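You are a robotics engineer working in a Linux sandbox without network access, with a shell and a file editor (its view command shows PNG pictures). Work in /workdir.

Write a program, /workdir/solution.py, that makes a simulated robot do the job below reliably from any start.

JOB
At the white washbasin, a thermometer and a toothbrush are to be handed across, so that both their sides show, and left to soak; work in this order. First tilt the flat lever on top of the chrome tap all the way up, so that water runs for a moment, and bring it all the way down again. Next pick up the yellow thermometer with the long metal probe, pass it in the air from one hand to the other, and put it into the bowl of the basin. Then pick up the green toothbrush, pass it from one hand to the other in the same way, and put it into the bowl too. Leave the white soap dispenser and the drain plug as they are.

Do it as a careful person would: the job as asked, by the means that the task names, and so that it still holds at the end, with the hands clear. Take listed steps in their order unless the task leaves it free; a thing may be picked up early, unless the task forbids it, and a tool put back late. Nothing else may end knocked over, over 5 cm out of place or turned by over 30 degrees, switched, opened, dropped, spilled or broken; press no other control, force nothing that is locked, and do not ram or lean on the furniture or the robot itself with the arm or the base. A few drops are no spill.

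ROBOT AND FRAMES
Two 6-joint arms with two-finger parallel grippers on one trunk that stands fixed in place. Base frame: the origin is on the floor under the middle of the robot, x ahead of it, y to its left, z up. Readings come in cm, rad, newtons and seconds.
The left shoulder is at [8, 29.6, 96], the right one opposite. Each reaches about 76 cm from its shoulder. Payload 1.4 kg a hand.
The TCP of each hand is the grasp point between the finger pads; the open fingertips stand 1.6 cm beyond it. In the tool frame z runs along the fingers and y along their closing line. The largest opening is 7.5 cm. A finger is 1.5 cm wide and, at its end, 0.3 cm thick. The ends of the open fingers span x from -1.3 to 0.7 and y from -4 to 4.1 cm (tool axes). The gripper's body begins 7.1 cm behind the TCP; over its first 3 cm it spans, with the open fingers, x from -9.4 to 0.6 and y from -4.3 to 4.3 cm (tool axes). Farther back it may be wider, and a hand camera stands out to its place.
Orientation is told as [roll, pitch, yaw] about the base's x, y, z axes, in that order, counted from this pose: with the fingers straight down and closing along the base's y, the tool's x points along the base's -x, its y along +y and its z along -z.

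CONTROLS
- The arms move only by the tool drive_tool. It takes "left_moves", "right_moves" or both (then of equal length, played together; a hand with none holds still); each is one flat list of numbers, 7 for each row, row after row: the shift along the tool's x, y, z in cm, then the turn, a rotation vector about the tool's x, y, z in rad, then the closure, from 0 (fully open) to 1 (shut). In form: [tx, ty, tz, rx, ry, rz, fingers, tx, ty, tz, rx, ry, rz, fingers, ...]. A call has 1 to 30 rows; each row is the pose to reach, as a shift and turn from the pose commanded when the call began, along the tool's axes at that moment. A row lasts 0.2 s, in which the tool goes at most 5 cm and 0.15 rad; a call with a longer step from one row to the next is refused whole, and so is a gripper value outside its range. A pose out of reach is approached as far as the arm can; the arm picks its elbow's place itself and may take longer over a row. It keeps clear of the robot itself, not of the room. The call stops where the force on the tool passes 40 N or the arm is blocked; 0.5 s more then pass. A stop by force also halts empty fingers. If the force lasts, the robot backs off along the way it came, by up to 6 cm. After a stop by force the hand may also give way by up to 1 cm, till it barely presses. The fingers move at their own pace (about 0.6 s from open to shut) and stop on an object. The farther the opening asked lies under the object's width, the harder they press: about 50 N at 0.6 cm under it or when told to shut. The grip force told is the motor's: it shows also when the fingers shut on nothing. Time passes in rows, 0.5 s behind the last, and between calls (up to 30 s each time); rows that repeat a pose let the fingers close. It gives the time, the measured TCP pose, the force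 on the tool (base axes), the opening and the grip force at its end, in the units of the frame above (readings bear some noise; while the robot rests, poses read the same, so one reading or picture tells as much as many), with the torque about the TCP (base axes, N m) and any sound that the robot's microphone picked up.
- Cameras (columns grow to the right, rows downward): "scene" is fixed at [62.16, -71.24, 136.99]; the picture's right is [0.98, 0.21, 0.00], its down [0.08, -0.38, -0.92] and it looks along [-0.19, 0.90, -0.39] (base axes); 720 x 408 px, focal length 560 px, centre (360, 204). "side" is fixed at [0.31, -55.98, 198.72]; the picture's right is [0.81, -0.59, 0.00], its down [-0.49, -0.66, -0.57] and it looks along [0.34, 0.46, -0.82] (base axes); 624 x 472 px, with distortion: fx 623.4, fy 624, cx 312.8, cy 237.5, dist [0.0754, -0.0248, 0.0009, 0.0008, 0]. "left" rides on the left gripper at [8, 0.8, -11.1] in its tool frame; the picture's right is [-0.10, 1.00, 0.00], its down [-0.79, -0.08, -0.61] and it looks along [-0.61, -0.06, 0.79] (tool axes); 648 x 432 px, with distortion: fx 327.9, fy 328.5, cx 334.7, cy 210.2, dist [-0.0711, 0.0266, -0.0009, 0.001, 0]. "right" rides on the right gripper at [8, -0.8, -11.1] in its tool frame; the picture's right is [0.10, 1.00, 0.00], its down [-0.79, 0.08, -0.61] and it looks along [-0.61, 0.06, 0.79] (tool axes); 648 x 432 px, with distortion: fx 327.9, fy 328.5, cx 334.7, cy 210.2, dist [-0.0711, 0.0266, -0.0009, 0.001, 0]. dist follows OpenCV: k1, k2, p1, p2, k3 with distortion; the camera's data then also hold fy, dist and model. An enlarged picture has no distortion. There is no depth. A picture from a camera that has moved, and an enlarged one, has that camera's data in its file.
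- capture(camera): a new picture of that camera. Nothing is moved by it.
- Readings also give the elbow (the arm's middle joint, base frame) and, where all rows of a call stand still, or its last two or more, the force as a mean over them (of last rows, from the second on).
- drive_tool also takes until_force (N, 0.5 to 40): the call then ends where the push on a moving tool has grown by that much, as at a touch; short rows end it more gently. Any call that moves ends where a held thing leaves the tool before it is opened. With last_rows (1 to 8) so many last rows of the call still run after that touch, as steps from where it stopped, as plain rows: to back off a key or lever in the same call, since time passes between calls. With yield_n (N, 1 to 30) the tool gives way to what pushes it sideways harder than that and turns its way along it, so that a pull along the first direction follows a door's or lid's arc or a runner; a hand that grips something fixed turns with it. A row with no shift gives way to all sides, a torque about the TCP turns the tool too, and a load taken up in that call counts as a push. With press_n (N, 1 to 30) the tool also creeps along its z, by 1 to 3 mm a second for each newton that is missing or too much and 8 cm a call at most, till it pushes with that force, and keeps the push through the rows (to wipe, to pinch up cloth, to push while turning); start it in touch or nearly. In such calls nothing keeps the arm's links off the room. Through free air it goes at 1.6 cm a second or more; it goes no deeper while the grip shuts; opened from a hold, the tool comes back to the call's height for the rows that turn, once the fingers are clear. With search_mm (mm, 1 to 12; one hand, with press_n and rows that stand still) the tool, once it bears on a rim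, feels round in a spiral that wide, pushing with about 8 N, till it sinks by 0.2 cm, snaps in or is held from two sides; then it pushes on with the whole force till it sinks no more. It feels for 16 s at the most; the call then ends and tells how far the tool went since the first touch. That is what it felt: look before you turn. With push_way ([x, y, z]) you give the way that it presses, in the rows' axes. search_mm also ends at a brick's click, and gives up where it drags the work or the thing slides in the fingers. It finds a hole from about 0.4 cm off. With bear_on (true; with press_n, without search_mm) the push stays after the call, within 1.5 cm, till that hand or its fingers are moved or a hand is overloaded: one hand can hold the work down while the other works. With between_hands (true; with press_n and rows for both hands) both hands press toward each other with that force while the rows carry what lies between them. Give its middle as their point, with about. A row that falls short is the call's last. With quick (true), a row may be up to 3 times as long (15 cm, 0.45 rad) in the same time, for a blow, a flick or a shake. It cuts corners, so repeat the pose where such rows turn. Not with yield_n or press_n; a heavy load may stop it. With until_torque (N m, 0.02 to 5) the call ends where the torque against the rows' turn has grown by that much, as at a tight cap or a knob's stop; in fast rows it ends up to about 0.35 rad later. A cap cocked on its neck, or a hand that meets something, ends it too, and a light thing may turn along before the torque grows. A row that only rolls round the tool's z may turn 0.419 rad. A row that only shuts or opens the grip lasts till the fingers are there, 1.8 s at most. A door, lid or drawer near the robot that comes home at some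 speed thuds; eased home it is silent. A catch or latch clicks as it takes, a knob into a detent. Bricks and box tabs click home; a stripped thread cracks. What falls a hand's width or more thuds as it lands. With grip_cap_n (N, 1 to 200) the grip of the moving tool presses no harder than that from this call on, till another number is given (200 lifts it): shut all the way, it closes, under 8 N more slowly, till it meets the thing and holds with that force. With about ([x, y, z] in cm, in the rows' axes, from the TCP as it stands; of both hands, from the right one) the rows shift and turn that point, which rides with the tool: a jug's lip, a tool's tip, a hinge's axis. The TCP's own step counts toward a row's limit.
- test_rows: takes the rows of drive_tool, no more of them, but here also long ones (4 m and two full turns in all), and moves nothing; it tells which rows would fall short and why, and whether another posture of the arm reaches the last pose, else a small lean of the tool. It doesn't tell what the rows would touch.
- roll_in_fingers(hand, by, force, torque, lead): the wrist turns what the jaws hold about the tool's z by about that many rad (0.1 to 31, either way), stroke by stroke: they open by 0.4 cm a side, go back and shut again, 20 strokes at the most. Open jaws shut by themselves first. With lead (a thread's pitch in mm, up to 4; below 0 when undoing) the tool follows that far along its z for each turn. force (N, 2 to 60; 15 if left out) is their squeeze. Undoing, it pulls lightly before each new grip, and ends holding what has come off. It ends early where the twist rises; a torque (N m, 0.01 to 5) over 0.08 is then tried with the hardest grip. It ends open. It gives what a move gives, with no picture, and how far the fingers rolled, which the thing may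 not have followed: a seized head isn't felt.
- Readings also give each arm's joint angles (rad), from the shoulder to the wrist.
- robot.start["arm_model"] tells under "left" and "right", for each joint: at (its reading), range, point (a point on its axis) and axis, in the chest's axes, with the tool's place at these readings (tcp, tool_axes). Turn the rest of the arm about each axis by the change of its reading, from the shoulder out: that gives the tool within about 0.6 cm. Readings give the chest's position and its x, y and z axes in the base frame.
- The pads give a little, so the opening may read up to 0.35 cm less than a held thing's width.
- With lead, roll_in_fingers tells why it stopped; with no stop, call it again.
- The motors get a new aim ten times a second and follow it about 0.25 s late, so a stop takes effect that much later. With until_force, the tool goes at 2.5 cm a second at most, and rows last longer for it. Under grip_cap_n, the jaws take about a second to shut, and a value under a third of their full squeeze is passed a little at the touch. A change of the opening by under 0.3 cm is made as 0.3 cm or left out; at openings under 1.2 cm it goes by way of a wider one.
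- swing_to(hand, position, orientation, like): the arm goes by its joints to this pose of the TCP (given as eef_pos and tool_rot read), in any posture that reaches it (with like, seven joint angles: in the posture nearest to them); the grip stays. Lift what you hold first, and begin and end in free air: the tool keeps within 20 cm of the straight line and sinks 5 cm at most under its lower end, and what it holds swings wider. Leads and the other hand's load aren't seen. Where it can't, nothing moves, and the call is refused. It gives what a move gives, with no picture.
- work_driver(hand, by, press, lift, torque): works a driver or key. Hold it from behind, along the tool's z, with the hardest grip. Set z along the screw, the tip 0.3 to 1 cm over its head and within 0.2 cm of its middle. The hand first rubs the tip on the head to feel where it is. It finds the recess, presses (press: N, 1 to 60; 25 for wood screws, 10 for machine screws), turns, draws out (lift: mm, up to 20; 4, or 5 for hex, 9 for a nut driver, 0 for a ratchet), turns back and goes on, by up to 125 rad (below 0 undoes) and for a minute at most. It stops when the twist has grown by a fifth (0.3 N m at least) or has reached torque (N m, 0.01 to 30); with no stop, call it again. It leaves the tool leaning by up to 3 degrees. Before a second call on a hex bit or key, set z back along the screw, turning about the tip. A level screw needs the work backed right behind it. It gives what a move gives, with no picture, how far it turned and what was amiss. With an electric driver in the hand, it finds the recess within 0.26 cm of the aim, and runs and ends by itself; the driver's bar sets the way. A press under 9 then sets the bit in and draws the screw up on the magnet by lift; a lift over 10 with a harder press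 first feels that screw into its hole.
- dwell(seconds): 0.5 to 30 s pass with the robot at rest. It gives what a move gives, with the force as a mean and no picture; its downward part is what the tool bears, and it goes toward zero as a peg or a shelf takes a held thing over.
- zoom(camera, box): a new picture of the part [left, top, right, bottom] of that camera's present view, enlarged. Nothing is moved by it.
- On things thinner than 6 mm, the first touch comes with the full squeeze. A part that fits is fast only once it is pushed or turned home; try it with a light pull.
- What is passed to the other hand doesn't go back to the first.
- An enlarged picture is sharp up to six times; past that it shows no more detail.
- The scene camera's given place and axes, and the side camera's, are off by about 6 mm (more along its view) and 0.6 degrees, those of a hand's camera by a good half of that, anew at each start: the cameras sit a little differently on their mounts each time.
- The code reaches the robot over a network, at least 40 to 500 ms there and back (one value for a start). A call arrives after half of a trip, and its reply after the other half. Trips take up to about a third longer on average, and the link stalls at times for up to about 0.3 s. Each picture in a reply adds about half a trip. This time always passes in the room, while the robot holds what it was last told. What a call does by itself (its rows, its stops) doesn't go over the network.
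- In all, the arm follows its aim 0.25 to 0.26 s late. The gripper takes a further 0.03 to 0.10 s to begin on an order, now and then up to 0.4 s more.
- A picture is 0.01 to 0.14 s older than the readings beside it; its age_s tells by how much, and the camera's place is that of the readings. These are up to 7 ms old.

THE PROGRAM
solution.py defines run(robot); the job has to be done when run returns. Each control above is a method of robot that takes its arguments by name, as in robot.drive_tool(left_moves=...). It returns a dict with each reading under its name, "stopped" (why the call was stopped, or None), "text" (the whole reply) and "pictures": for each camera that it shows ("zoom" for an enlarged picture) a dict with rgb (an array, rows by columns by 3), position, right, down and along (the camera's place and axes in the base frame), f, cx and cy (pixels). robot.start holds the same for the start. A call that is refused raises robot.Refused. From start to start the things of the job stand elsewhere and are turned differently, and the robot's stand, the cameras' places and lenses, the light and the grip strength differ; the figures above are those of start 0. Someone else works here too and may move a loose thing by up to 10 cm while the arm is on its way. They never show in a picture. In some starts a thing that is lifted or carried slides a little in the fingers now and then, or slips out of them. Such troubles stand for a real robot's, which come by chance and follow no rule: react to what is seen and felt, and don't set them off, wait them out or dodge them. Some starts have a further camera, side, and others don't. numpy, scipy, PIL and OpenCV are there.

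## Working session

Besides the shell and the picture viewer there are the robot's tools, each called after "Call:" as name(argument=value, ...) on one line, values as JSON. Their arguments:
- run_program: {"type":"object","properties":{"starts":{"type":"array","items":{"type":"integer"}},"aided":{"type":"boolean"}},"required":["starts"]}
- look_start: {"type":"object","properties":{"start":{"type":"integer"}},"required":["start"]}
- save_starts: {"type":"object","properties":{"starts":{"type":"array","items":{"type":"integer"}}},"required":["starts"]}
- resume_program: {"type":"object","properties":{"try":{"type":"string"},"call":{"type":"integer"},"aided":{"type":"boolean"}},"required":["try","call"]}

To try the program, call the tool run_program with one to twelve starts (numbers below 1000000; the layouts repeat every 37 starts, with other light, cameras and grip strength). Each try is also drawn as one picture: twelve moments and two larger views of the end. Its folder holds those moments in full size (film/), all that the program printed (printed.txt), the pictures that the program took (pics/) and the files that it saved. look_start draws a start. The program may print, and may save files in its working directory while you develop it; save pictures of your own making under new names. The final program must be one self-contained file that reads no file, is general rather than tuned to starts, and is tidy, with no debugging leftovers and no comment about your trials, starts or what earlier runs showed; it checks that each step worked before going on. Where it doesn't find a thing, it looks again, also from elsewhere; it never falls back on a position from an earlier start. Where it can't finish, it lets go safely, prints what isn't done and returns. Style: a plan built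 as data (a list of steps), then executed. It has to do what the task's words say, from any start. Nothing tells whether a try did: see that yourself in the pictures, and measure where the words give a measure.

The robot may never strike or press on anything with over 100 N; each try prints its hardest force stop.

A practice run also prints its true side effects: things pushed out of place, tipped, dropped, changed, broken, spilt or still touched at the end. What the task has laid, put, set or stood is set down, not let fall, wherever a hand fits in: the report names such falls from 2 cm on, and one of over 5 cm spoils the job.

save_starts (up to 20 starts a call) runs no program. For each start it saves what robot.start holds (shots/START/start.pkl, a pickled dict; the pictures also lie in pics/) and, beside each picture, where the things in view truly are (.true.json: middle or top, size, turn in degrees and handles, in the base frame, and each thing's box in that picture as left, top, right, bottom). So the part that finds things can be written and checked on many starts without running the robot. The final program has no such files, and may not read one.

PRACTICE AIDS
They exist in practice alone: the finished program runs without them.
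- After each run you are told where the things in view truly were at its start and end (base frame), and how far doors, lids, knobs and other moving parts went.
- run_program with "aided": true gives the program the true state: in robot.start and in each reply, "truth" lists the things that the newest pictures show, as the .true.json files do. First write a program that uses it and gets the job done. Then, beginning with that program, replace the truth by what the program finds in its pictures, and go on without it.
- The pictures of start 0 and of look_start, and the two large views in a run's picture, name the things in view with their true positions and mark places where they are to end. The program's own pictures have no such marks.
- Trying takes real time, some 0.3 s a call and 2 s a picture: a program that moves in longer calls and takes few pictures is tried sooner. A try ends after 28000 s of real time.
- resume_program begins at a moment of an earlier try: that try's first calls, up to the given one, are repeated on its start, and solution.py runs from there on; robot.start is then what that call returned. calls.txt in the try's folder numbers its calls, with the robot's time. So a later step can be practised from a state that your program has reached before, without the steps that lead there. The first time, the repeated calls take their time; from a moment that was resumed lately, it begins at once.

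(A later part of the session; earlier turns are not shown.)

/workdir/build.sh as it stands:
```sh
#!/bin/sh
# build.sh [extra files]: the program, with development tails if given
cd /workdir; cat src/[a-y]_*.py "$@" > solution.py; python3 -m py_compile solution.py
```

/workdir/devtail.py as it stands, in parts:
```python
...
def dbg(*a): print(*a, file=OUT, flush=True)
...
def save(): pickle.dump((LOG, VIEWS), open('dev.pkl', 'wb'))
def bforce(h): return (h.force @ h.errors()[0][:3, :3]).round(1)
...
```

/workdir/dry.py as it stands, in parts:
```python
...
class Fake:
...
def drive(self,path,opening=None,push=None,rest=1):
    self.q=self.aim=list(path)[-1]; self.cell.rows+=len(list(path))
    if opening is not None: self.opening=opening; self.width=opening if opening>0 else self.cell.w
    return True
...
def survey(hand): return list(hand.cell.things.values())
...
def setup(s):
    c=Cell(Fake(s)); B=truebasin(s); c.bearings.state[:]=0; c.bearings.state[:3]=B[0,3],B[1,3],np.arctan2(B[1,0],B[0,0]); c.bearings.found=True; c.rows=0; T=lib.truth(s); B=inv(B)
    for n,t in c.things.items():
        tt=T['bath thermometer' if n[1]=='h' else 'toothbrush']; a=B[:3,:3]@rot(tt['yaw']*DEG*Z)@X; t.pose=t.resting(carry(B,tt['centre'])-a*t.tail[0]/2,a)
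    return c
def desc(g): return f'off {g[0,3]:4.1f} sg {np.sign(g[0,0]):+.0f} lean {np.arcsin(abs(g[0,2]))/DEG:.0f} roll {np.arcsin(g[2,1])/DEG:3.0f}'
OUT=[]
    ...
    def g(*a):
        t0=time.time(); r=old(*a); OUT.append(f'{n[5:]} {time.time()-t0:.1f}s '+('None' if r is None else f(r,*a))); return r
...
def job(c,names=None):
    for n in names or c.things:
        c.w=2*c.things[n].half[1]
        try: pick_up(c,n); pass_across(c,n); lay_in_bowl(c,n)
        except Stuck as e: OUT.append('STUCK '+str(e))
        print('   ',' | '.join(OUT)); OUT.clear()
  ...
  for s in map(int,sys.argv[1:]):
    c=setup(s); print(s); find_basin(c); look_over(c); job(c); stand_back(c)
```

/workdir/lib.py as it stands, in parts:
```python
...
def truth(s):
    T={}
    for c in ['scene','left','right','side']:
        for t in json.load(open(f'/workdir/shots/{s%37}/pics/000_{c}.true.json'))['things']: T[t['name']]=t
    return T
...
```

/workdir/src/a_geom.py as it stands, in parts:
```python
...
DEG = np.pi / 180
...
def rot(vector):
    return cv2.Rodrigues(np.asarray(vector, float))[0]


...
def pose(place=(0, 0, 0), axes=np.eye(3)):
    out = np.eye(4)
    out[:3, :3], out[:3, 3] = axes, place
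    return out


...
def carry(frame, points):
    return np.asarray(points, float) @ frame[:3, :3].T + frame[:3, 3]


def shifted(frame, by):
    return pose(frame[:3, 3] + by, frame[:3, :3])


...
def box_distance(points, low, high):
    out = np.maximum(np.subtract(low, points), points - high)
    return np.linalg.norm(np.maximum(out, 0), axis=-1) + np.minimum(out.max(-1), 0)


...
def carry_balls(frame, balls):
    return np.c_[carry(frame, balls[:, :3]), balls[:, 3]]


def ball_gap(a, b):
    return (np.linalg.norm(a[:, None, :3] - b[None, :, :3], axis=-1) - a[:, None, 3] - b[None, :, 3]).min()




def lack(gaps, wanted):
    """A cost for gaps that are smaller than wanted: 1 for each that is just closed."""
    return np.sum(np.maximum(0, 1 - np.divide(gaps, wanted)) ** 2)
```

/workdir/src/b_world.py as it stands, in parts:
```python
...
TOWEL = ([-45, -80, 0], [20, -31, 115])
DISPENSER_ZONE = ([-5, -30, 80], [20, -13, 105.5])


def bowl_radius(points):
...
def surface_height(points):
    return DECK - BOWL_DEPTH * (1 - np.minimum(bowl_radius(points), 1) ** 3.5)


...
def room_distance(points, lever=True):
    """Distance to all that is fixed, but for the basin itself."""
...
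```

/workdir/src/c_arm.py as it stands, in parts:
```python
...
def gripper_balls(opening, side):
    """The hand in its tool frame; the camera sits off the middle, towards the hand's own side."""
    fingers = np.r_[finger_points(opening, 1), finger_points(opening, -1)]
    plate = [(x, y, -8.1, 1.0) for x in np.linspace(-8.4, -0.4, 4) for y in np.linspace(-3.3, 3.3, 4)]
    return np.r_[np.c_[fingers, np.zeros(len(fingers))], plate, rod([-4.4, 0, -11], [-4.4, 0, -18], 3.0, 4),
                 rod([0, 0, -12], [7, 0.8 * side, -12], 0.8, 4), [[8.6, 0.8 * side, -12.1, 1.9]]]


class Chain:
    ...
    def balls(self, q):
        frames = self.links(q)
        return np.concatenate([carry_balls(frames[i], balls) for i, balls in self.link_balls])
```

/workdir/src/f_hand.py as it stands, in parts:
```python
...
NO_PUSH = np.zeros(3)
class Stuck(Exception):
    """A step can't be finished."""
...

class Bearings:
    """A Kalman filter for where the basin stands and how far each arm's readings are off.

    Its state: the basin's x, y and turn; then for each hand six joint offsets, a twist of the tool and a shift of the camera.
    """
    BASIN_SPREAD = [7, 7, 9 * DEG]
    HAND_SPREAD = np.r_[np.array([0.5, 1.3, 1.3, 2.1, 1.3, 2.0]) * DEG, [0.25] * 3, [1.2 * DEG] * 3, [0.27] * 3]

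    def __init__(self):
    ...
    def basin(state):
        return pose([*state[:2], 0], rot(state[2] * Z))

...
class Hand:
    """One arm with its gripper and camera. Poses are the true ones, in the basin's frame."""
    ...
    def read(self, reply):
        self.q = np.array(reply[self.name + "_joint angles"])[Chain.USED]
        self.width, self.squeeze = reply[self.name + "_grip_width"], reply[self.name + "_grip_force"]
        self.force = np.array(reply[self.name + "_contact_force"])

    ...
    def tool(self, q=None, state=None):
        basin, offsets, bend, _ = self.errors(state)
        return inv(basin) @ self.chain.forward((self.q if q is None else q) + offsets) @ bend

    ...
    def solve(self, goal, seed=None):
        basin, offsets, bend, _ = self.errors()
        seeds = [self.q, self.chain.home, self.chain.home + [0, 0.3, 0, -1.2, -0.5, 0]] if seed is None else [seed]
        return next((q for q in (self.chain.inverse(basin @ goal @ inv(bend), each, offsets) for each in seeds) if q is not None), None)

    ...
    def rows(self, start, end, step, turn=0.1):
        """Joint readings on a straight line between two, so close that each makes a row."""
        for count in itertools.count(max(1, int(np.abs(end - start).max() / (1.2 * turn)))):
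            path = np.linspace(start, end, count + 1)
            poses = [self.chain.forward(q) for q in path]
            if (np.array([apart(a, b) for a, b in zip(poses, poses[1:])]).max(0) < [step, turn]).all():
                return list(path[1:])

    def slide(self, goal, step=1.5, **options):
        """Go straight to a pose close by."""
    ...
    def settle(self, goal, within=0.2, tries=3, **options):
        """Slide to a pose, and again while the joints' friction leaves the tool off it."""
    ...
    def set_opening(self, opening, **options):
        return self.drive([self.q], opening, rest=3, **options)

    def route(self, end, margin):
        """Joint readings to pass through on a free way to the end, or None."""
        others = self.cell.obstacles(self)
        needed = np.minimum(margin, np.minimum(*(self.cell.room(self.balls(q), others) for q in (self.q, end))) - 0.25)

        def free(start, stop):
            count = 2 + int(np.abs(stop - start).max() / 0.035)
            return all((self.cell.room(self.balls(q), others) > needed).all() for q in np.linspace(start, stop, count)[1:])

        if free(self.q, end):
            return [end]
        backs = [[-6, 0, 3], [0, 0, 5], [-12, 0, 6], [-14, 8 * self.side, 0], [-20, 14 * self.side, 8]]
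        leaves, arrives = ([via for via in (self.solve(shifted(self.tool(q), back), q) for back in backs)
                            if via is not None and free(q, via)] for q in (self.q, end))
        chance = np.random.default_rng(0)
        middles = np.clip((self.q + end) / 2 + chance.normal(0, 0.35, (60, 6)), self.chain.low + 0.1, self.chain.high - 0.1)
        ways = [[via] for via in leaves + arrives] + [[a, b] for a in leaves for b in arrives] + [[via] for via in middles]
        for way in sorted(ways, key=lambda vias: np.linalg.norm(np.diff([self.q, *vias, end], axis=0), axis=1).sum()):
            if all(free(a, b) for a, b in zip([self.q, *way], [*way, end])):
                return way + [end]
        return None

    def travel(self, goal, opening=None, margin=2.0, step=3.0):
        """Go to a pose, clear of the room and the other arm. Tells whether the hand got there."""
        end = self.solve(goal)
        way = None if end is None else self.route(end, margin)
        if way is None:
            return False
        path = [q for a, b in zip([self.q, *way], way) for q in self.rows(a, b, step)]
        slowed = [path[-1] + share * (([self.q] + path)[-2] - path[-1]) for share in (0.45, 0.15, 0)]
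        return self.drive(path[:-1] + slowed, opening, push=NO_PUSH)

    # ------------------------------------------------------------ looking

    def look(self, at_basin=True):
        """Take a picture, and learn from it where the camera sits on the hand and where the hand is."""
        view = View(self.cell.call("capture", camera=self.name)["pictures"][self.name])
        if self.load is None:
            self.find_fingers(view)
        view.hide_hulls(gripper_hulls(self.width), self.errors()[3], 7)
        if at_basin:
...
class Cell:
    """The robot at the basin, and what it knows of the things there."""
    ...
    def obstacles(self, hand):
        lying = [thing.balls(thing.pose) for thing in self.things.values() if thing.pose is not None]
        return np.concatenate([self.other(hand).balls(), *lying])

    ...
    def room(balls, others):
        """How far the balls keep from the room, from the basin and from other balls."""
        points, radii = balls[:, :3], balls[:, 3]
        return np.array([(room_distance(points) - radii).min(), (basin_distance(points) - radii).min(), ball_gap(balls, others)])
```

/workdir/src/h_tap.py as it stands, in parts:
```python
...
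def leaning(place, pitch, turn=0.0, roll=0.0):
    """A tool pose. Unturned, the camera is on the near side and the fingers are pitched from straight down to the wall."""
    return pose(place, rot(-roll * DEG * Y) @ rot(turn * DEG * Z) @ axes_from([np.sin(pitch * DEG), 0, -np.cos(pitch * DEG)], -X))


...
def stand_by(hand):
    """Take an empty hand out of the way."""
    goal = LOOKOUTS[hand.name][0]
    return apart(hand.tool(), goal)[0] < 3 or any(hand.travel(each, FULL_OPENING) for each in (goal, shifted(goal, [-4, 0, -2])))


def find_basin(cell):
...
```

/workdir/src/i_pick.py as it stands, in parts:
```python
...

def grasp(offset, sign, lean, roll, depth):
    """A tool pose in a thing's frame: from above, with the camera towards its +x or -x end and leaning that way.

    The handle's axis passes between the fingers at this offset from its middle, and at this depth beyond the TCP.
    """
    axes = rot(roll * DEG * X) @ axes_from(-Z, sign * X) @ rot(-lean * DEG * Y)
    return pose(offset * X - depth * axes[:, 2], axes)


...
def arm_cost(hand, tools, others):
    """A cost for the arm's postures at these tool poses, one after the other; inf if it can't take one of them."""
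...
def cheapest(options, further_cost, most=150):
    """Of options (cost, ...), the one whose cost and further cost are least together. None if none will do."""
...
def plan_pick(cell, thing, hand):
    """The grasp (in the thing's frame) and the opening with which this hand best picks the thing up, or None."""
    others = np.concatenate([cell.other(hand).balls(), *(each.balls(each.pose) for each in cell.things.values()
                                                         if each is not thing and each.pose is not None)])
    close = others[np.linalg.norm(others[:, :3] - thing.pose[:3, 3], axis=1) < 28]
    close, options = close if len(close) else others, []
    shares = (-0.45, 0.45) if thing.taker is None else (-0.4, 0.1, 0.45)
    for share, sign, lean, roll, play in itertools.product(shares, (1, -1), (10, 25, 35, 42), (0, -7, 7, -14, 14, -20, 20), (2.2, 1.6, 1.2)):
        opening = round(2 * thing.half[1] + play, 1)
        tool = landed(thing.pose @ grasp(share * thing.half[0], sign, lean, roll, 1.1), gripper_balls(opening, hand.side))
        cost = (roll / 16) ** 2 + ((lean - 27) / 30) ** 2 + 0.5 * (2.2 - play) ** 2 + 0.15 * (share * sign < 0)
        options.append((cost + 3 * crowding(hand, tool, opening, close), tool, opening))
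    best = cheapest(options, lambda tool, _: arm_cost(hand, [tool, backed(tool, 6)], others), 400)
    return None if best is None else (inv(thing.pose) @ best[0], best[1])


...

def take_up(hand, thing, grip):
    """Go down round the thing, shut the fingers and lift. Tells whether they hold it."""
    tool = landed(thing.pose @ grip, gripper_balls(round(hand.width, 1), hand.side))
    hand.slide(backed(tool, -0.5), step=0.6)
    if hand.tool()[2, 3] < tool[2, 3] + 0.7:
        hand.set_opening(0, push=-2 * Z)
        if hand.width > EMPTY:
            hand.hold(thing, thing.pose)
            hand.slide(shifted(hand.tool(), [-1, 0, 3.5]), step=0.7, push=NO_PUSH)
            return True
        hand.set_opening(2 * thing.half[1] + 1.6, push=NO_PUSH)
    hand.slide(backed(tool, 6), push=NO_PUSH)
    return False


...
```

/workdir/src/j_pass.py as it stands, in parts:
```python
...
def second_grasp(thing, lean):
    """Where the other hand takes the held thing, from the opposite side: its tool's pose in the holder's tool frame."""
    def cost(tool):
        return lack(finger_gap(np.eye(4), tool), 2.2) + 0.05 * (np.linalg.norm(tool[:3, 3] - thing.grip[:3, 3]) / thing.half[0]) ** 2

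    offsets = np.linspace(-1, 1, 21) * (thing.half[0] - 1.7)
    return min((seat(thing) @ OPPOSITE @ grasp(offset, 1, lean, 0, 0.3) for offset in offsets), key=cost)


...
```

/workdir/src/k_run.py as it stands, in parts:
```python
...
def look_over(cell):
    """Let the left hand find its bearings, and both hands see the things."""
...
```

```bash
cd /workdir && cat > t24.py <<'E'
import sys; sys.argv=sys.argv[:1]
exec(open('dry.py').read().split("if __name__")[0])
_t2=Hand.travel
def tr(self,goal,*a,**k):
    q0=self.q; r=_t2(self,goal,*a,**k)
    if not r:
        e=self.solve(goal); o=self.cell.obstacles(self); print(self.name,'from',q0,'to',e)
        for q in np.linspace(q0,e,9): print('   ',self.tool(q)[:3,3],self.cell.room(self.balls(q),o))
        raise Stuck('x')
    return r
Hand.travel=tr
for s in (1,5):
    c=setup(s); find_basin(c); look_over(c); job(c)
E
python3 t24.py
```

```text
    pick 0.2s l [1.3 8.4] off  2.4 sg +1 lean 25 roll  14 w4.2 | pass 0.4s [-22.   4.  95.] l28 | lay 4.1s [-25.   -0.   76.8] 90 f1.2
right from [ 0.06  0.75  2.01 -1.18  0.55  1.57] to [0.59 0.82 1.32 0.51 1.6  0.05]
    [-20.     0.64  95.  ] [ 3.13  5.15 13.08]
    [-16.51   0.82  93.25] [ 1.13  6.02 12.17]
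    [-13.63   1.44  91.14] [ 1.87  7.15 11.34]
    [-11.56   2.44  88.84] [ 1.51  5.6  10.68]
    [-10.43   3.72  86.57] [0.11 2.55 9.21]
    [-10.27   5.13  84.57] [-1.63  1.1   7.96]
    [-11.04   6.54  83.08] [0.15 0.79 6.18]
    [-12.59   7.8   82.35] [1.25 1.48 5.  ]
    [-14.68   8.84  82.52] [2.32 3.12 5.33]
    pick 0.2s l [-4.7 11.4] off  3.4 sg +1 lean 35 roll   0 w3.2 | pass 0.5s [-23.   5.  95.] l28 | lay 3.8s [-19.   10.   78.3] 165 f0.0 | FAIL right [-15.   9.  83.] ik=True | STUCK x
left from [ 0.31  0.51  1.55  0.47  1.47 -0.35] to [ 0.64  0.75  1.99 -1.17  1.25  1.57]
    [-0.89 17.69 90.79] [-0.64  3.22  3.17]
    [-3.11 14.   89.68] [-1.73  2.21  1.19]
    [-5.71 10.63 89.07] [-1.33  1.39  0.47]
    [-8.63  7.74 88.99] [1.12 1.85 1.99]
    [-11.8    5.46  89.43] [3.2  4.37 4.89]
    [-15.13   3.91  90.34] [2.23 6.51 6.58]
    [-18.51   3.17  91.64] [2.01 7.4  7.04]
    [-21.82   3.29  93.23] [2.97 6.9  8.02]
    [-24.96   4.25  95.  ] [4.77 5.   9.9 ]
    pick 0.2s l [ 0.5 15.4] off -2.6 sg -1 lean 35 roll   7 w4.8 | pass 0.4s [-25.   4.  95.] l28 | FAIL left [-25.   4.  95.] ik=True | STUCK x
    pick 0.4s l [-4.7 10.4] off  3.4 sg +1 lean 35 roll   0 w3.2 | pass 0.5s [-23.   5.  95.] l28 | lay 4.1s [-25.   -2.   76.8] 90 f0.9
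```

```bash
cd /workdir && python3 - <<'E'
s=open('src/f_hand.py').read()
i=s.index('    def route('); j=s.index('    # ------------------------------------------------------------ looking')
s=s[:i]+'''    def route(self, end, margin):
        """Joint readings to pass through on a free way to the end, or None. A held thing stays low over the basin."""
        others = self.cell.obstacles(self)
        ends = [(self.tool(q)[:3, 3], self.cell.room(self.balls(q), others)) for q in (self.q, end)]

        def clear(q):
            place = self.tool(q)[:3, 3]
            needed = np.min([np.minimum(margin, gaps - 0.3 + 0.12 * np.linalg.norm(place - at)) for at, gaps in ends], axis=0)
            astray = self.load is not None and box_distance(place, *CARRY_ZONE) > max(0, *(box_distance(at, *CARRY_ZONE) + 0.5 for at, _ in ends))
            return not astray and (self.cell.room(self.balls(q), others) > needed).all()

        def free(start, stop):
            return all(map(clear, np.linspace(stop, start, 1 + int(np.abs(stop - start).max() / 0.03), endpoint=False)))

        way = connect(self.q, end, free, self.chain.low + 0.1, self.chain.high - 0.1)
        return None if way is None else straighten(way, free)

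    def travel(self, goal, opening=None, margin=2.0, step=3.0):
        """Go to a pose, clear of the room and the other arm, and slowly where they are near. Tells whether the hand got there."""
        end = self.solve(goal)
        way = None if end is None else self.route(end, margin)
        if way is None:
            return False
        others, path = self.cell.obstacles(self), [self.q]
        for corner in way[1:]:
            for q in self.rows(path[-1], corner, step):
                path += self.rows(path[-1], q, np.clip(self.cell.room(self.balls(q), others).min(), 1.0, 1.1 * step))
            path[-1:] = [corner + share * (path[-2] - corner) for share in (0.4, 0.1, 0)]
        return self.drive(path[1:], opening, push=NO_PUSH)

'''+s[j:]
s=s.replace('''class Bearings:''','''def connect(start, end, free, low, high):
    """A way of free straight legs between two sets of joint readings, by trees that grow from both; None if they don't meet."""
    if free(start, end):
        return [start, end]
    trees, chance = ([[start]], [[end]]), np.random.default_rng(0)
    for turn in range(600):
        aim = np.clip(start + chance.uniform(-0.1, 1.1) * (end - start) + chance.normal(0, [0.15, 0.2, 0.2, 0.4, 0.4, 0.5]), low, high)
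        branch = min(trees[turn % 2], key=lambda way: np.linalg.norm(way[-1] - aim))
        aim = branch[-1] + (aim - branch[-1]) * min(1, chance.uniform(0.1, 0.6) / np.linalg.norm(aim - branch[-1]))
        if free(branch[-1], aim):
            trees[turn % 2].append(branch + [aim])
            other = min(trees[1 - turn % 2], key=lambda way: np.linalg.norm(way[-1] - aim))
            if free(aim, other[-1]):
                way = branch + [aim] + other[::-1]
                return way[::-1] if turn % 2 else way
    return None


def straighten(way, free):
    """The way with its corners cut, as far as that is free."""
    for _ in range(2 * (len(way) > 2)):
        points, way = [q for a, b in zip(way, way[1:]) for q in np.linspace(a, b, 3, endpoint=False)] + way[-1:], way[:1]
        at = 0
        while at < len(points) - 1:
            at = next((far for far in range(len(points) - 1, at + 1, -1) if free(points[at], points[far])), at + 1)
            way.append(points[at])
    return way


class Bearings:''')
open('src/f_hand.py','w').write(s)
s=open('src/b_world.py').read()
s=s.replace('''DISPENSER_ZONE = ([-5, -30, 80], [20, -13, 105.5])
''','''DISPENSER_ZONE = ([-5, -30, 80], [20, -13, 105.5])
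CARRY_ZONE = ([-30, -18, 70], [6, 22, 98])
''')
open('src/b_world.py','w').write(s)
s=open('src/i_pick.py').read()
s=s.replace('''            hand.slide(shifted(hand.tool(), [-1, 0, 3.5]), step=0.7, push=NO_PUSH)
''','''            lift(hand)
''')
s=s.replace('''def take_up(''','''def lift(hand):
    """Raise the held thing off the basin, the way that has most room."""
    others, balls = hand.cell.obstacles(hand), hand.balls()

    def cost(by):
        return sum(lack(hand.cell.room(balls + [*share * by, 0], others), 2.5) for share in (0.3, 0.6, 1)) + 0.02 * np.linalg.norm(by)

    ways = np.array(list(itertools.product((-2, -1, 0), (-2, -1, 0, 1, 2), (3.5,))))
    hand.slide(shifted(hand.tool(), min(ways, key=cost)), step=0.7, push=NO_PUSH)


def take_up(''')
open('src/i_pick.py','w').write(s)
E
time python3 dry.py 0 1 5
```

```text
0
    pick 0.3s l [ 1.6 13. ] off -1.5 sg +1 lean 25 roll  20 w4.8 | pass 0.8s [-19.   6.  95.] l28 | lay 4.1s [-25.   -4.   77.2] 105 f0.6
    pick 0.4s l [-9.3 24.8] off  3.3 sg +1 lean 25 roll   0 w3.2 | pass 0.5s [-23.   5.  92.] l28 | lay 3.8s [-20.5  10.   78.3] -165 f0.1
1
    pick 0.2s l [1.3 8.4] off  2.4 sg +1 lean 25 roll  14 w4.2 | pass 0.4s [-22.   4.  95.] l28 | lay 3.9s [-25.   -0.   76.8] 90 f1.2
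    pick 0.2s l [-4.7 11.4] off  3.4 sg +1 lean 35 roll   0 w3.2 | pass 0.5s [-23.   5.  95.] l28 | lay 3.6s [-19.   10.   78.3] 165 f0.0
5
    pick 0.2s l [ 0.5 15.4] off -2.6 sg -1 lean 35 roll   7 w4.8 | pass 0.5s [-25.   4.  95.] l28 | FAIL left [-25.   4.  95.] ik=True | pass 0.4s [-25.   4.  95.] l28 | FAIL left [-25.   4.  95.] ik=True | pass 0.4s [-25.   4.  95.] l28 | FAIL left [-25.   4.  95.] ik=True | pass 0.4s [-25.   4.  95.] l28 | FAIL left [-25.   4.  95.] ik=True | STUCK the thermometer couldn't be passed across
    pick 0.4s l [-4.7 10.4] off  3.4 sg +1 lean 35 roll   0 w3.2 | pass 0.4s [-23.   5.  95.] l28 | lay 4.0s [-25.   -2.   76.8] 90 f0.9
real	1m1.276s
user	1m1.306s
sys	0m0.112s
```

```bash
cd /workdir && cat > t24.py <<'E'
import sys; sys.argv=sys.argv[:1]
exec(open('dry.py').read().split("if __name__")[0])
for s in range(37):
    c=setup(s); print(s,*[f'{t.pose[:3,3].round(1)} {np.arctan2(t.pose[1,0],t.pose[0,0])/DEG:4.0f} tip {carry(t.pose,(t.half[0]+t.tail[0])*X)[:2].round(1)} gap {(room_distance(t.balls(t.pose)[:,:3])-t.balls(t.pose)[:,3]).min():.1f} |' for t in c.things.values()], f'{ball_gap(*(t.balls(t.pose) for t in c.things.values())):.1f}')
_t2=Hand.travel
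def tr(self,goal,*a,**k):
    q0=self.q; r=_t2(self,goal,*a,**k)
    if not r:
        e=self.solve(goal); o=self.cell.obstacles(self); print(self.name,'from',q0,'to',e)
        for q in np.linspace(q0,e,9): print('   ',self.tool(q)[:3,3],self.cell.room(self.balls(q),o))
        b=self.balls(); i=np.argmin(room_distance(b[:,:3])-b[:,3]); print(i,len(b),b[i])
        raise Stuck('x')
    return r
Hand.travel=tr
for s in (5,):
    c=setup(s); find_basin(c); look_over(c); job(c,['thermometer'])
E
python3 t24.py
```

```text
0 [ 1.6 13.  86.4]   75 tip [ 5.3 27. ] gap 0.3 | [-9.3 24.8 86.3]  177 tip [-21.1  25.4] gap 8.9 | 7.3
1 [ 1.3  8.4 86.4]   84 tip [ 2.8 22.8] gap 1.4 | [-4.7 11.4 86.3]   90 tip [-4.7 23.3] gap 4.1 | 3.9
2 [ 2.   8.4 86.4]   98 tip [-0.  22.7] gap 1.6 | [-4.7 19.2 86.3]   90 tip [-4.7 31. ] gap 10.0 | 4.0
3 [ 1.8  6.8 86.4]   90 tip [ 1.8 21.3] gap -0.1 | [-3.5  8.7 86.3]   96 tip [-4.7 20.5] gap 0.8 | 2.8
4 [ 0.8 10.8 86.4]   90 tip [ 0.8 25.3] gap 3.7 | [-4.7 12.4 86.3]   90 tip [-4.7 24.2] gap 4.9 | 3.6
5 [ 0.5 15.4 86.4]  -82 tip [2.5 1.1] gap -0.2 | [-4.7 10.4 86.3]   90 tip [-4.7 22.3] gap 3.3 | 2.9
6 [ 2.7 15.1 86.4]  -88 tip [3.2 0.7] gap 0.2 | [-4.7 12.7 86.3]   90 tip [-4.7 24.5] gap 5.1 | 5.4
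7 [-1.  22.4 86.4]  -91 tip [-1.3  7.9] gap 5.0 | [-4.7 12.3 86.3]   90 tip [-4.7 24.1] gap 4.7 | 1.8
8 [ 0.8 12.2 86.4]   90 tip [ 0.8 26.6] gap 3.7 | [-4.7 13.7 86.3]   90 tip [-4.7 25.6] gap 6.0 | 3.6
9 [ 2.6 20.9 86.4]  -88 tip [3.1 6.4] gap 1.8 | [-4.7 12.3 86.3]   90 tip [-4.7 24.2] gap 4.8 | 5.3
10 [ 1.7  9.3 86.4]   79 tip [ 4.5 23.5] gap 1.2 | [-4.7 13.  86.3]   90 tip [-4.7 24.9] gap 5.4 | 4.0
11 [ 2.1 26.6 86.4]  -91 tip [ 1.8 12.1] gap 2.4 | [-4.7 12.  86.3]   90 tip [-4.7 23.9] gap 4.5 | 4.9
12 [-0.  14.2 86.4]  -67 tip [5.6 0.8] gap -0.0 | [-4.6 11.6 86.3]   90 tip [-4.6 23.4] gap 4.1 | 1.3
13 [ 0.7 10.6 86.4]   90 tip [ 0.7 25.1] gap 3.5 | [-4.7 12.3 86.3]   90 tip [-4.7 24.1] gap 4.7 | 3.6
14 [ 2.3 13.4 86.4]   85 tip [ 3.6 27.8] gap 1.9 | [-4.7 10.2 86.3]   90 tip [-4.7 22.1] gap 3.1 | 4.8
15 [ 1.5 21.3 86.4]  -80 tip [4. 7.] gap 1.6 | [-3.  15.9 86.3]   90 tip [-3.  27.8] gap 7.3 | 2.2
16 [ 2.   7.6 86.4]   79 tip [ 4.8 21.8] gap 0.7 | [-2.1 15.4 86.3]   90 tip [-2.1 27.3] gap 6.6 | 2.6
17 [ 2.7 19.9 86.4] -106 tip [-1.3  6. ] gap 0.9 | [-4.7 13.8 86.3]   90 tip [-4.7 25.7] gap 6.1 | 3.1
18 [ 0.8  8.3 86.4]   90 tip [ 0.8 22.7] gap 1.2 | [-2.8 10.6 86.3]  -93 tip [-3.4 -1.2] gap 0.0 | 1.6
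19 [ 3.  16.8 86.4]  -91 tip [2.7 2.3] gap 0.6 | [-2.6 10.8 86.3]   91 tip [-2.8 22.7] gap 2.4 | 3.7
20 [ 1.4 22.8 86.4]  -81 tip [3.7 8.5] gap 2.0 | [-4.7 18.4 86.3]   90 tip [-4.7 30.3] gap 9.9 | 3.7
21 [ 0.8  8.8 86.4]   90 tip [ 0.8 23.2] gap 1.7 | [-4.7 10.4 86.3]   90 tip [-4.7 22.2] gap 3.2 | 3.6
22 [ 1.  21.  86.4]  -81 tip [3.3 6.7] gap 2.3 | [-3.9 23.  86.3]  -89 tip [-3.7 11.2] gap 8.5 | 2.5
23 [-0.9 19.  86.4]  -93 tip [-1.6  4.5] gap 1.8 | [-10.8  26.3  86.3]    5 tip [ 1.  27.3] gap 4.3 | 3.3
24 [ 3.3 13.7 86.4]  107 tip [-1.  27.6] gap 0.2 | [-4.7 14.2 86.3]   90 tip [-4.7 26.1] gap 6.4 | 3.3
25 [-0.7 19.  86.4]  -81 tip [1.5 4.7] gap 1.9 | [-4.6 12.1 86.3]   90 tip [-4.6 24. ] gap 4.5 | 1.5
26 [-0.8 18.2 86.4]  -87 tip [-0.1  3.8] gap 0.8 | [-4.7 19.1 86.3]   90 tip [-4.7 31. ] gap 9.9 | 1.8
27 [ 3.  22.6 86.4]  -94 tip [2.  8.2] gap 1.2 | [-3.5  9.5 86.3]   98 tip [-5.1 21.2] gap 1.3 | 4.6
28 [-0.  14.8 86.4]   93 tip [-0.8 29.3] gap 4.4 | [-4.7 18.9 86.3]   90 tip [-4.7 30.7] gap 10.0 | 2.7
29 [ 0.8 11.8 86.4]   90 tip [ 0.8 26.3] gap 3.8 | [-4.7 13.4 86.3]   90 tip [-4.7 25.2] gap 5.7 | 3.6
30 [ 2.4 13.1 86.4]   81 tip [ 4.6 27.4] gap 1.0 | [-3.4 23.5 86.3]  -98 tip [-5.  11.8] gap 7.8 | 5.3
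31 [ 0.6 13.9 86.4]   96 tip [-0.9 28.3] gap 3.6 | [-4.7 13.  86.3]   90 tip [-4.7 24.8] gap 5.3 | 3.1
32 [ 1.8 16.2 86.4]   80 tip [ 4.3 30.5] gap 1.3 | [-4.7 10.6 86.3]   90 tip [-4.7 22.5] gap 3.4 | 4.0
33 [ 2.6 17.6 86.4]  -99 tip [0.3 3.3] gap 0.3 | [-4.4 18.9 86.3]  -89 tip [-4.2  7. ] gap 4.9 | 4.3
34 [ 0.2 21.9 86.4]  -94 tip [-0.8  7.5] gap 4.1 | [-4.4 20.6 86.3]  -89 tip [-4.2  8.8] gap 6.4 | 2.5
35 [ 1.6 10.1 86.4]   74 tip [ 5.6 24. ] gap 0.1 | [-3.3 16.2 86.3]   90 tip [-3.3 28. ] gap 7.6 | 2.9
36 [ 0.8  9.4 86.4]   90 tip [ 0.8 23.9] gap 2.3 | [-3.3  8.5 86.3]   91 tip [-3.6 20.4] gap 0.9 | 2.2
left from [ 0.26  0.46  1.62  0.45  1.45 -0.38] to [ 0.64  0.75  1.99 -1.17  1.25  1.57]
    [ 0.11 19.69 90.79] [1.48 3.22 3.92]
    [-2.07 15.76 89.71] [-0.24  2.25  1.66]
    [-4.68 12.13 89.13] [-2.08  1.46  0.3 ]
    [-7.68  8.97 89.06] [-0.33  1.51  1.4 ]
    [-10.97   6.42  89.5 ] [2.56 3.45 3.98]
    [-14.47   4.6   90.4 ] [2.45 5.9  6.25]
    [-18.05   3.61  91.68] [1.68 7.53 6.94]
    [-21.59   3.49  93.26] [2.66 6.96 7.9 ]
    [-24.96   4.25  95.  ] [4.77 5.   9.9 ]
167 182 [ 2.55  3.12 89.88  0.2 ]
    pick 0.2s l [ 0.5 15.4] off -2.6 sg -1 lean 35 roll   7 w4.8 | pass 0.4s [-25.   4.  95.] l28 | FAIL left [-25.   4.  95.] ik=True | STUCK x
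```

```bash
cd /workdir && python3 - <<'E'
s=open('src/f_hand.py').read()
i=s.index('def connect('); j=s.index('def straighten')
s=s[:i]+'''def connect(start, end, free, stray):
    """A way of free straight legs between two sets of joint readings, by trees that grow from both; None if they don't meet."""
    if free(start, end):
        return [start, end]
    trees, chance = ([[start]], [[end]]), np.random.default_rng(0)
    for turn in range(600):
        own, far = trees[turn % 2], trees[1 - turn % 2]
        aim = start + chance.uniform(-0.1, 1.1) * (end - start) + chance.normal(0, [0.15, 0.2, 0.2, 0.4, 0.4, 0.5])
        branch = min(own, key=lambda way: np.linalg.norm(way[-1] - aim))
        if chance.random() < 0.5:
            aim = stray(branch[-1], chance.normal(0, 4, 3))
        else:
            aim = branch[-1] + (aim - branch[-1]) * min(1, chance.uniform(0.1, 0.6) / np.linalg.norm(aim - branch[-1]))
        if aim is not None and free(branch[-1], aim):
            own.append(branch + [aim])
            other = min(far, key=lambda way: np.linalg.norm(way[-1] - aim))
            if free(aim, other[-1]):
                way = own[-1] + other[::-1]
                return way[::-1] if turn % 2 else way
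    return None


'''+s[j:]
s=s.replace('''        way = connect(self.q, end, free, self.chain.low + 0.1, self.chain.high - 0.1)
''','''        way = connect(self.q, end, free, lambda q, by: self.solve(shifted(self.tool(q), by), q))
''')
s=s.replace('''            return all(map(clear, np.linspace(stop, start, 1 + int(np.abs(stop - start).max() / 0.03), endpoint=False)))''','''            allowed = ((stop > self.chain.low + 0.05) & (stop < self.chain.high - 0.05)).all()
            return allowed and all(map(clear, np.linspace(stop, start, 1 + int(np.abs(stop - start).max() / 0.025), endpoint=False)))''')
open('src/f_hand.py','w').write(s)
E
(time python3 dry.py 2 3 4 5 6 7 9 11 12 16 17 > o1.txt) 2>&1 | grep real & python3 dry.py 18 19 22 23 24 26 27 30 33 35 36 > o2.txt; wait; cat o1.txt o2.txt | cut -c1-260
```

```text
real	4m25.135s
2
    pick 0.2s l [2.  8.4] off  2.6 sg +1 lean 35 roll  14 w4.8 | pass 0.5s [-22.   4.  95.] l28 | lay 4.2s [-25.   -0.   76.8] 90 f1.2
    pick 0.2s l [-4.7 19.2] off  3.4 sg +1 lean 35 roll   0 w3.2 | pass 0.5s [-23.   5.  95.] l28 | lay 3.9s [-19.   10.   78.3] 165 f0.0
3
    pick 0.2s l [1.8 6.8] off  2.4 sg +1 lean 25 roll  14 w4.2 | pass 0.4s [-22.   4.  95.] l28 | lay 4.4s [-25.   -0.   76.8] 90 f1.2
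    pick 0.2s l [-3.5  8.7] off  3.4 sg +1 lean 35 roll   0 w3.2 | pass 0.5s [-23.   5.  95.] l28 | lay 3.9s [-19.   10.   78.3] 165 f0.0
4
    pick 0.3s l [ 0.8 10.8] off  2.4 sg +1 lean 25 roll  14 w4.8 | pass 0.4s [-22.   4.  95.] l28 | lay 4.4s [-25.   -0.   76.8] 90 f1.2
    pick 0.2s l [-4.7 12.4] off  3.4 sg +1 lean 35 roll   0 w3.2 | pass 0.5s [-23.   5.  95.] l28 | lay 4.0s [-19.   10.   78.3] 165 f0.0
5
    pick 0.2s l [ 0.5 15.4] off -2.6 sg -1 lean 35 roll   7 w4.8 | pass 0.5s [-25.   4.  95.] l28 | FAIL left [-25.   4.  95.] ik=True | pass 0.5s [-25.   4.  95.] l28 | FAIL left [-25.   4.  95.] ik=True | pass 0.5s [-25.   4.  95.] l28 | FAIL left [-25.   4.
    pick 0.4s l [-4.7 10.4] off  3.4 sg +1 lean 35 roll   0 w3.2 | pass 0.5s [-23.   5.  95.] l28 | lay 4.6s [-25.   -2.   76.8] 90 f0.9
6
    pick 0.2s l [ 2.7 15.1] off -2.4 sg -1 lean 25 roll  20 w4.2 | pass 0.5s [-25.   4.  95.] l28 | FAIL left [-25.   4.  95.] ik=True | pass 0.4s [-25.   4.  95.] l28 | FAIL left [-25.   4.  95.] ik=True | pass 0.5s [-25.   4.  95.] l28 | FAIL left [-25.   4.
    pick 0.5s l [-4.7 12.7] off  3.4 sg +1 lean 35 roll   0 w3.2 | pass 0.5s [-23.   5.  95.] l28 | lay 4.7s [-25.   -2.   76.8] 90 f0.9
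7
    pick 0.3s l [-1.  22.4] off -2.4 sg -1 lean 25 roll   7 w4.2 | pass 0.4s [-22.   4.  92.] l28 | lay 5.3s [-23.5   4.   77. ] -105 f0.4
    pick 0.2s l [-4.7 12.3] off  3.4 sg +1 lean 35 roll   0 w3.2 | pass 0.5s [-23.   5.  95.] l28 | lay 3.7s [-28.    0.   77.8] 90 f1.7
9
    pick 0.2s l [ 2.6 20.9] off -2.4 sg -1 lean 25 roll  20 w4.2 | pass 0.5s [-22.   4.  92.] l28 | lay 4.4s [-23.5   4.   77. ] -105 f0.4
    pick 0.2s l [-4.7 12.3] off  3.4 sg +1 lean 35 roll   0 w3.2 | pass 0.5s [-23.   5.  95.] l28 | lay 3.6s [-28.    0.   77.8] 90 f1.7
11
    pick 0.3s l [ 2.1 26.6] off -2.4 sg -1 lean 25 roll  20 w4.8 | pass 0.4s [-22.   5.  92.] l28 | lay 4.5s [-23.5   4.   77. ] -105 f0.4
    pick 0.2s l [-4.7 12. ] off  3.4 sg +1 lean 35 roll   0 w3.2 | pass 0.6s [-23.   5.  95.] l28 | lay 4.1s [-28.    0.   77.8] 90 f1.7
12
    pick 0.2s l [-0.  14.2] off  1.2 sg -1 lean 42 roll   7 w4.2 | pass 0.5s [-19.   2.  95.] l28 | lay 4.4s [-25.   -2.   76.9] -90 f1.2
    pick 0.2s l [-4.6 11.6] off  3.4 sg +1 lean 35 roll   0 w3.2 | pass 0.6s [-23.   5.  92.] l28 | lay 4.2s [-19.   10.   78.3] 165 f0.0
16
    pick 0.4s None | pick 0.5s None | STUCK no hand can get at the thermometer
    pick 0.3s l [-2.1 15.4] off  3.4 sg +1 lean 35 roll   7 w3.2 | pass 0.7s [-23.   5.  92.] l28 | lay 4.8s [-25.    0.   76.8] 90 f1.0
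17
    pick 0.6s l [ 2.7 19.9] off  1.7 sg -1 lean 10 roll  20 w4.2 | pass 0.5s [-19.   6.  92.] l28 | lay 4.4s [-25.   -2.   76.9] -90 f1.2
    pick 0.2s l [-4.7 13.8] off  3.4 sg +1 lean 35 roll   0 w3.2 | pass 0.6s [-23.   5.  95.] l28 | lay 4.0s [-19.   10.   78.3] 165 f0.0
18
    pick 0.2s l [0.8 8.3] off  2.4 sg +1 lean 25 roll   7 w3.8 | pass 0.5s [-22.   4.  95.] l28 | lay 4.4s [-25.   -0.   76.8] 90 f1.2
    pick 0.2s l [-2.8 10.6] off -3.4 sg -1 lean 35 roll   7 w3.2 | pass 0.4s [-26.   5.  95.] l28 | lay 3.7s [-19.    8.   77.6] -45 f-0.0
19
    pick 0.2s l [ 3.  16.8] off  1.5 sg -1 lean 25 roll  20 w3.8 | pass 0.6s [-19.   6.  92.] l18 | FAIL left [-19.   6.  92.] ik=True | pass 0.5s [-19.   6.  92.] l18 | FAIL left [-19.   6.  92.] ik=True | pass 0.6s [-19.   6.  92.] l18 | FAIL left [-19.   6.
    pick 0.4s l [-2.6 10.8] off  3.3 sg +1 lean 25 roll   0 w3.2 | pass 0.5s [-23.   5.  95.] l28 | lay 4.6s [-25.    0.   76.8] 90 f1.0
22
    pick 0.2s l [ 1. 21.] off -2.7 sg -1 lean 42 roll   7 w4.8 | pass 0.4s [-22.   4.  92.] l28 | lay 4.4s [-22.    6.   77.4] 60 f0.2
    pick 0.2s l [-3.9 23. ] off -3.3 sg -1 lean 25 roll   0 w3.2 | pass 0.3s [-23.   5.  92.] l28 | lay 3.5s [-13.    4.   77.8] -75 f0.6
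23
    pick 0.5s l [-0.9 19. ] off -2.4 sg -1 lean 25 roll   7 w4.8 | pass 0.4s [-25.   4.  95.] l28 | lay 4.6s [-23.5   4.   77. ] -105 f0.4
    pick 0.2s l [-10.8  26.3] off -3.3 sg -1 lean 25 roll   0 w3.2 | pass 0.5s [-26.   5.  95.] l28 | lay 3.8s [-13.    4.   77.8] -75 f0.6
24
    pick 0.2s l [ 3.3 13.7] off  2.7 sg +1 lean 42 roll  14 w3.8 | pass 0.5s [-22.   4.  95.] l28 | lay 5.1s [-25.   -0.   76.8] 90 f1.2
    pick 0.2s l [-4.7 14.2] off  3.4 sg +1 lean 35 roll   0 w3.2 | pass 0.6s [-23.   5.  95.] l28 | lay 4.3s [-19.   10.   78.3] 165 f0.0
26
    pick 0.3s l [-0.8 18.2] off  1.3 sg -1 lean 35 roll   7 w4.2 | pass 0.6s [-22.   2.  95.] l28 | lay 5.3s [-25.   -2.   76.9] -90 f1.2
    pick 0.2s l [-4.7 19.1] off  3.4 sg +1 lean 35 roll   0 w3.2 | pass 0.6s [-23.   5.  95.] l28 | lay 4.0s [-19.   10.   78.3] 165 f0.0
27
    pick 0.4s l [ 3.  22.6] off  1.7 sg -1 lean 10 roll  20 w3.8 | pass 0.6s [-22.   6.  95.] l28 | lay 4.3s [-25.   -2.   76.9] -90 f1.2
    pick 0.2s l [-3.5  9.5] off  3.4 sg +1 lean 35 roll   0 w3.2 | pass 0.6s [-23.   5.  92.] l28 | lay 4.0s [-19.   10.   78.3] 165 f0.0
30
    pick 0.3s l [ 2.4 13.1] off -1.5 sg +1 lean 25 roll  20 w4.2 | pass 0.8s [-19.   6.  95.] l28 | lay 4.3s [-25.   -4.   77.2] 105 f0.6
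    pick 0.5s l [-3.4 23.5] off -3.3 sg -1 lean 25 roll   7 w3.2 | pass 0.4s [-26.   5.  95.] l28 | lay 3.8s [-19.    8.   77.6] -45 f-0.0
33
    pick 0.3s l [ 2.6 17.6] off  1.7 sg -1 lean 10 roll  20 w4.2 | pass 0.5s [-19.   6.  92.] l28 | lay 4.3s [-25.   -2.   76.9] -90 f1.2
    pick 0.2s l [-4.4 18.9] off -3.4 sg -1 lean 35 roll   0 w3.2 | pass 0.4s [-26.   5.  95.] l28 | lay 3.8s [-19.    8.   77.6] -45 f0.0
35
    pick 0.5s l [ 1.6 10.1] off  2.4 sg +1 lean 25 roll  20 w4.8 | pass 0.7s [-22.   5.  95.] l28 | lay 4.3s [-25.    2.   76.9] 90 f1.2
    pick 0.2s l [-3.3 16.2] off  3.4 sg +1 lean 35 roll   0 w3.2 | pass 0.6s [-23.   5.  92.] l28 | lay 4.7s [-19.   12.   78.7] 165 f0.0
36
    pick 0.2s l [0.8 9.4] off  2.4 sg +1 lean 25 roll  14 w4.8 | pass 0.4s [-22.   4.  95.] l28 | lay 4.6s [-25.   -0.   76.8] 90 f1.2
    pick 0.2s l [-3.3  8.5] off  3.4 sg +1 lean 35 roll   0 w3.2 | pass 0.5s [-23.   5.  95.] l28 | lay 3.9s [-19.   10.   78.3] 165 f0.0
```

```bash
cd /workdir && python3 - <<'E'
s=open('src/f_hand.py').read()
s=s.replace("gaps - 0.3 + 0.12 * np.linalg.norm(place - at))","gaps - 0.35 + 0.15 * max(0, np.linalg.norm(place - at) - 7))")
s=s.replace('''        way = None if end is None else self.route(end, margin)
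''','''        way = None if end is None else self.route(end, margin) or self.route(end, 0.6)
''')
open('src/f_hand.py','w').write(s)
s=open('src/b_world.py').read()
s=s.replace("[6, 22, 98]","[6, 26, 98]")
open('src/b_world.py','w').write(s)
s=open('src/i_pick.py').read()
s=s.replace('''def grasp(offset, sign, lean, roll, depth):''','''def grasp(offset, depth, lean, sign=1, roll=0, turn=0):''')
s=s.replace("axes = rot(roll * DEG * X) @","axes = rot(turn * DEG * Z) @ rot(roll * DEG * X) @")
s=s.replace('''    for share, sign, lean, roll, play in itertools.product(shares, (1, -1), (10, 25, 35, 42), (0, -7, 7, -14, 14, -20, 20), (2.2, 1.6, 1.2)):''','''    for share, lean, sign, roll, turn, play in itertools.product(shares, (10, 25, 35, 42), (1, -1), range(-24, 25, 6), (-9, 0, 9), (2.2, 1.6, 1.2)):''')
s=s.replace("grasp(share * thing.half[0], sign, lean, roll, 1.1)","grasp(share * thing.half[0], 1.1, lean, sign, roll, turn)")
s=s.replace("cost = (roll / 16) ** 2 +","cost = (roll / 14) ** 2 + (turn / 9) ** 2 / play +")
open('src/i_pick.py','w').write(s)
s=open('src/j_pass.py').read()
s=s.replace("grasp(offset, 1, lean, 0, 0.3)","grasp(offset, 0.3, lean)")
open('src/j_pass.py','w').write(s)
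s=open('dry.py').read()
s=s.replace("roll {np.arcsin(g[2,1])/DEG:3.0f}'","roll {np.arcsin(g[2,1])/DEG:3.0f} turn {np.arcsin(g[0,1])/DEG:.0f}'").replace("look_over(c); job(c);","look_over(c); job(c,os.environ.get('N','').split());")
open('dry.py','w').write(s)
E
export N=thermometer; (time python3 dry.py 0 5 6 16 24 > o1.txt) 2>&1 | grep real & python3 dry.py 19 27 30 35 10 > o2.txt; wait; cat o1.txt o2.txt | cut -c1-200
```

```text
real	1m17.352s
0
    pick 0.9s l [ 1.6 13. ] off -1.5 sg +1 lean 25 roll  18 turn 0 w4.8 | pass 0.9s [-19.   6.  95.] l28 | lay 4.5s [-25.   -4.   77.2] 105 f0.6
5
    pick 0.8s l [ 0.5 15.4] off -2.6 sg -1 lean 35 roll   6 turn -0 w4.8 | pass 0.5s [-25.   4.  95.] l28 | lay 5.9s [-23.5   4.   77. ] -105 f0.4
6
    pick 0.8s l [ 2.7 15.1] off -2.4 sg -1 lean 25 roll  18 turn -0 w3.8 | pass 0.4s [-25.   4.  95.] l28 | lay 4.6s [-23.5   4.   77. ] -105 f0.4
16
    pick 1.3s l [2.  7.6] off -1.2 sg +1 lean 39 roll  18 turn 9 w4.2 | pass 0.8s [-19.   6.  95.] l28 | lay 4.5s [-25.   -2.   77.1] 105 f0.8
24
    pick 1.1s l [ 3.3 13.7] off  2.6 sg +1 lean 35 roll  18 turn -0 w4.2 | pass 0.7s [-22.   4.  95.] l28 | lay 4.4s [-25.   -0.   76.8] 90 f1.2
19
    pick 2.2s l [ 3.  16.8] off  1.5 sg -1 lean 22 roll  18 turn -9 w4.2 | pass 1.0s [-19.   6.  92.] l18 | lay 5.2s [-23.5   2.   76.8] -105 f0.8
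27
    pick 1.1s l [ 3.  22.6] off  1.5 sg -1 lean 22 roll  18 turn -9 w4.2 | pass 0.5s [-19.   6.  92.] l18 | lay 5.7s [-23.5   2.   76.8] -105 f0.8
30
    pick 1.6s l [ 2.4 13.1] off -1.5 sg +1 lean 22 roll  18 turn 9 w4.2 | pass 1.2s [-19.   6.  95.] l28 | lay 4.5s [-25.   -4.   77.2] 105 f0.6
35
    pick 1.4s l [ 1.6 10.1] off -1.3 sg +1 lean 32 roll  18 turn 9 w4.8 | pass 1.2s [-19.   6.  95.] l28 | lay 4.8s [-25.   -2.   77.1] 105 f0.8
10
    pick 0.9s l [1.7 9.3] off -1.3 sg +1 lean 32 roll  18 turn 9 w4.8 | pass 0.9s [-19.   6.  95.] l18 | lay 4.3s [-25.   -2.   77.1] 105 f0.8
```

```bash
cd /workdir
cat > x3.py <<'E'
def go(robot):
    c=Cell(robot); h=c.right; find_basin(c); survey(h); h.set_opening(0.)
    first=TRUTH['basin tap collar']['centre'][0]<69
    A=[(-24,6),(-24,10),(-24,13),(-24,16),(-24,18.5),(-24,20.5),(-27,4),(-29,4),(-31,4),(-32.5,4),(-28,12),(-30,15),(-27,17),(-22,3)]
    B=[(-17.5,4),(-17.5,9),(-17.5,14),(-17.5,18),(-13,5),(-11,5),(-9,5),(-10.5,14),(-24,-7),(-24,-12),(-24,-16),(-18,-9),(-18,-14),(-18,-18),(-28,-10)]
    for u,v in (A if first else B):
        z=float(surface_height(np.array([u,v,0.]))); others=c.obstacles(h); balls=gripper_balls(0.,h.side); opts=[]
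        for p,t,r in itertools.product((0,10,20,30,40),(-30,0,30),(0,)):
            R=leaning([0,0,0],p,t)[:3,:3]; tool=pose(np.array([u,v,z+.4])-1.6*R[:,2],R); b=carry_balls(tool,balls[balls[:,2]<-2])
            g=c.room(b,others); opts.append((3*lack(g,3.5)+(p/60)**2+(t/90)**2+10*(g.min()<1),tool))
        best=cheapest(opts,lambda tool:arm_cost(h,[shifted(tool,-1.5*Z),shifted(tool,4*Z)],others))
        if best is None: dbg('none',u,v); continue
        tool=best[0]
        if not h.travel(shifted(tool,4.5*Z),0.,step=2): continue
        h.look(); h.settle(shifted(tool,3.5*Z))
        low=lambda T:min(carry(T,[[-.65,0,1.6],[.65,0,1.6]]),key=lambda p:p[2])
        for k in range(5):
            goal=shifted(tool,(h.tool()[2,3]-tool[2,3]-2.0)*Z); h.slide(goal,step=.6)
            if h.tool()[2,3]-goal[2,3]>.9: break
        dbg('PROBE',u,v,'tip',low(h.tool()),'guess',round(z,1),'F',bforce(h),k)
        h.slide(shifted(h.tool(),3*Z),push=NO_PUSH)
    stand_by(h)
def run(robot):
    try: go(robot)
    finally: save()
E
./build.sh devtail.py x3.py; python3 -c "
import lib
print([ (s,lib.truth(s)['basin tap collar']['centre'][:2]) for s in range(12)])"
```

```text
[(0, [70.1, -0.6]), (1, [66.6, 3.0]), (2, [66.6, 3.0]), (3, [66.6, 3.0]), (4, [66.6, 3.0]), (5, [66.6, 3.0]), (6, [66.6, 3.0]), (7, [66.6, 3.0]), (8, [70.1, -0.6]), (9, [66.6, 3.0]), (10, [66.6, 3.0]), (11, [70.1, -0.6])]
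```

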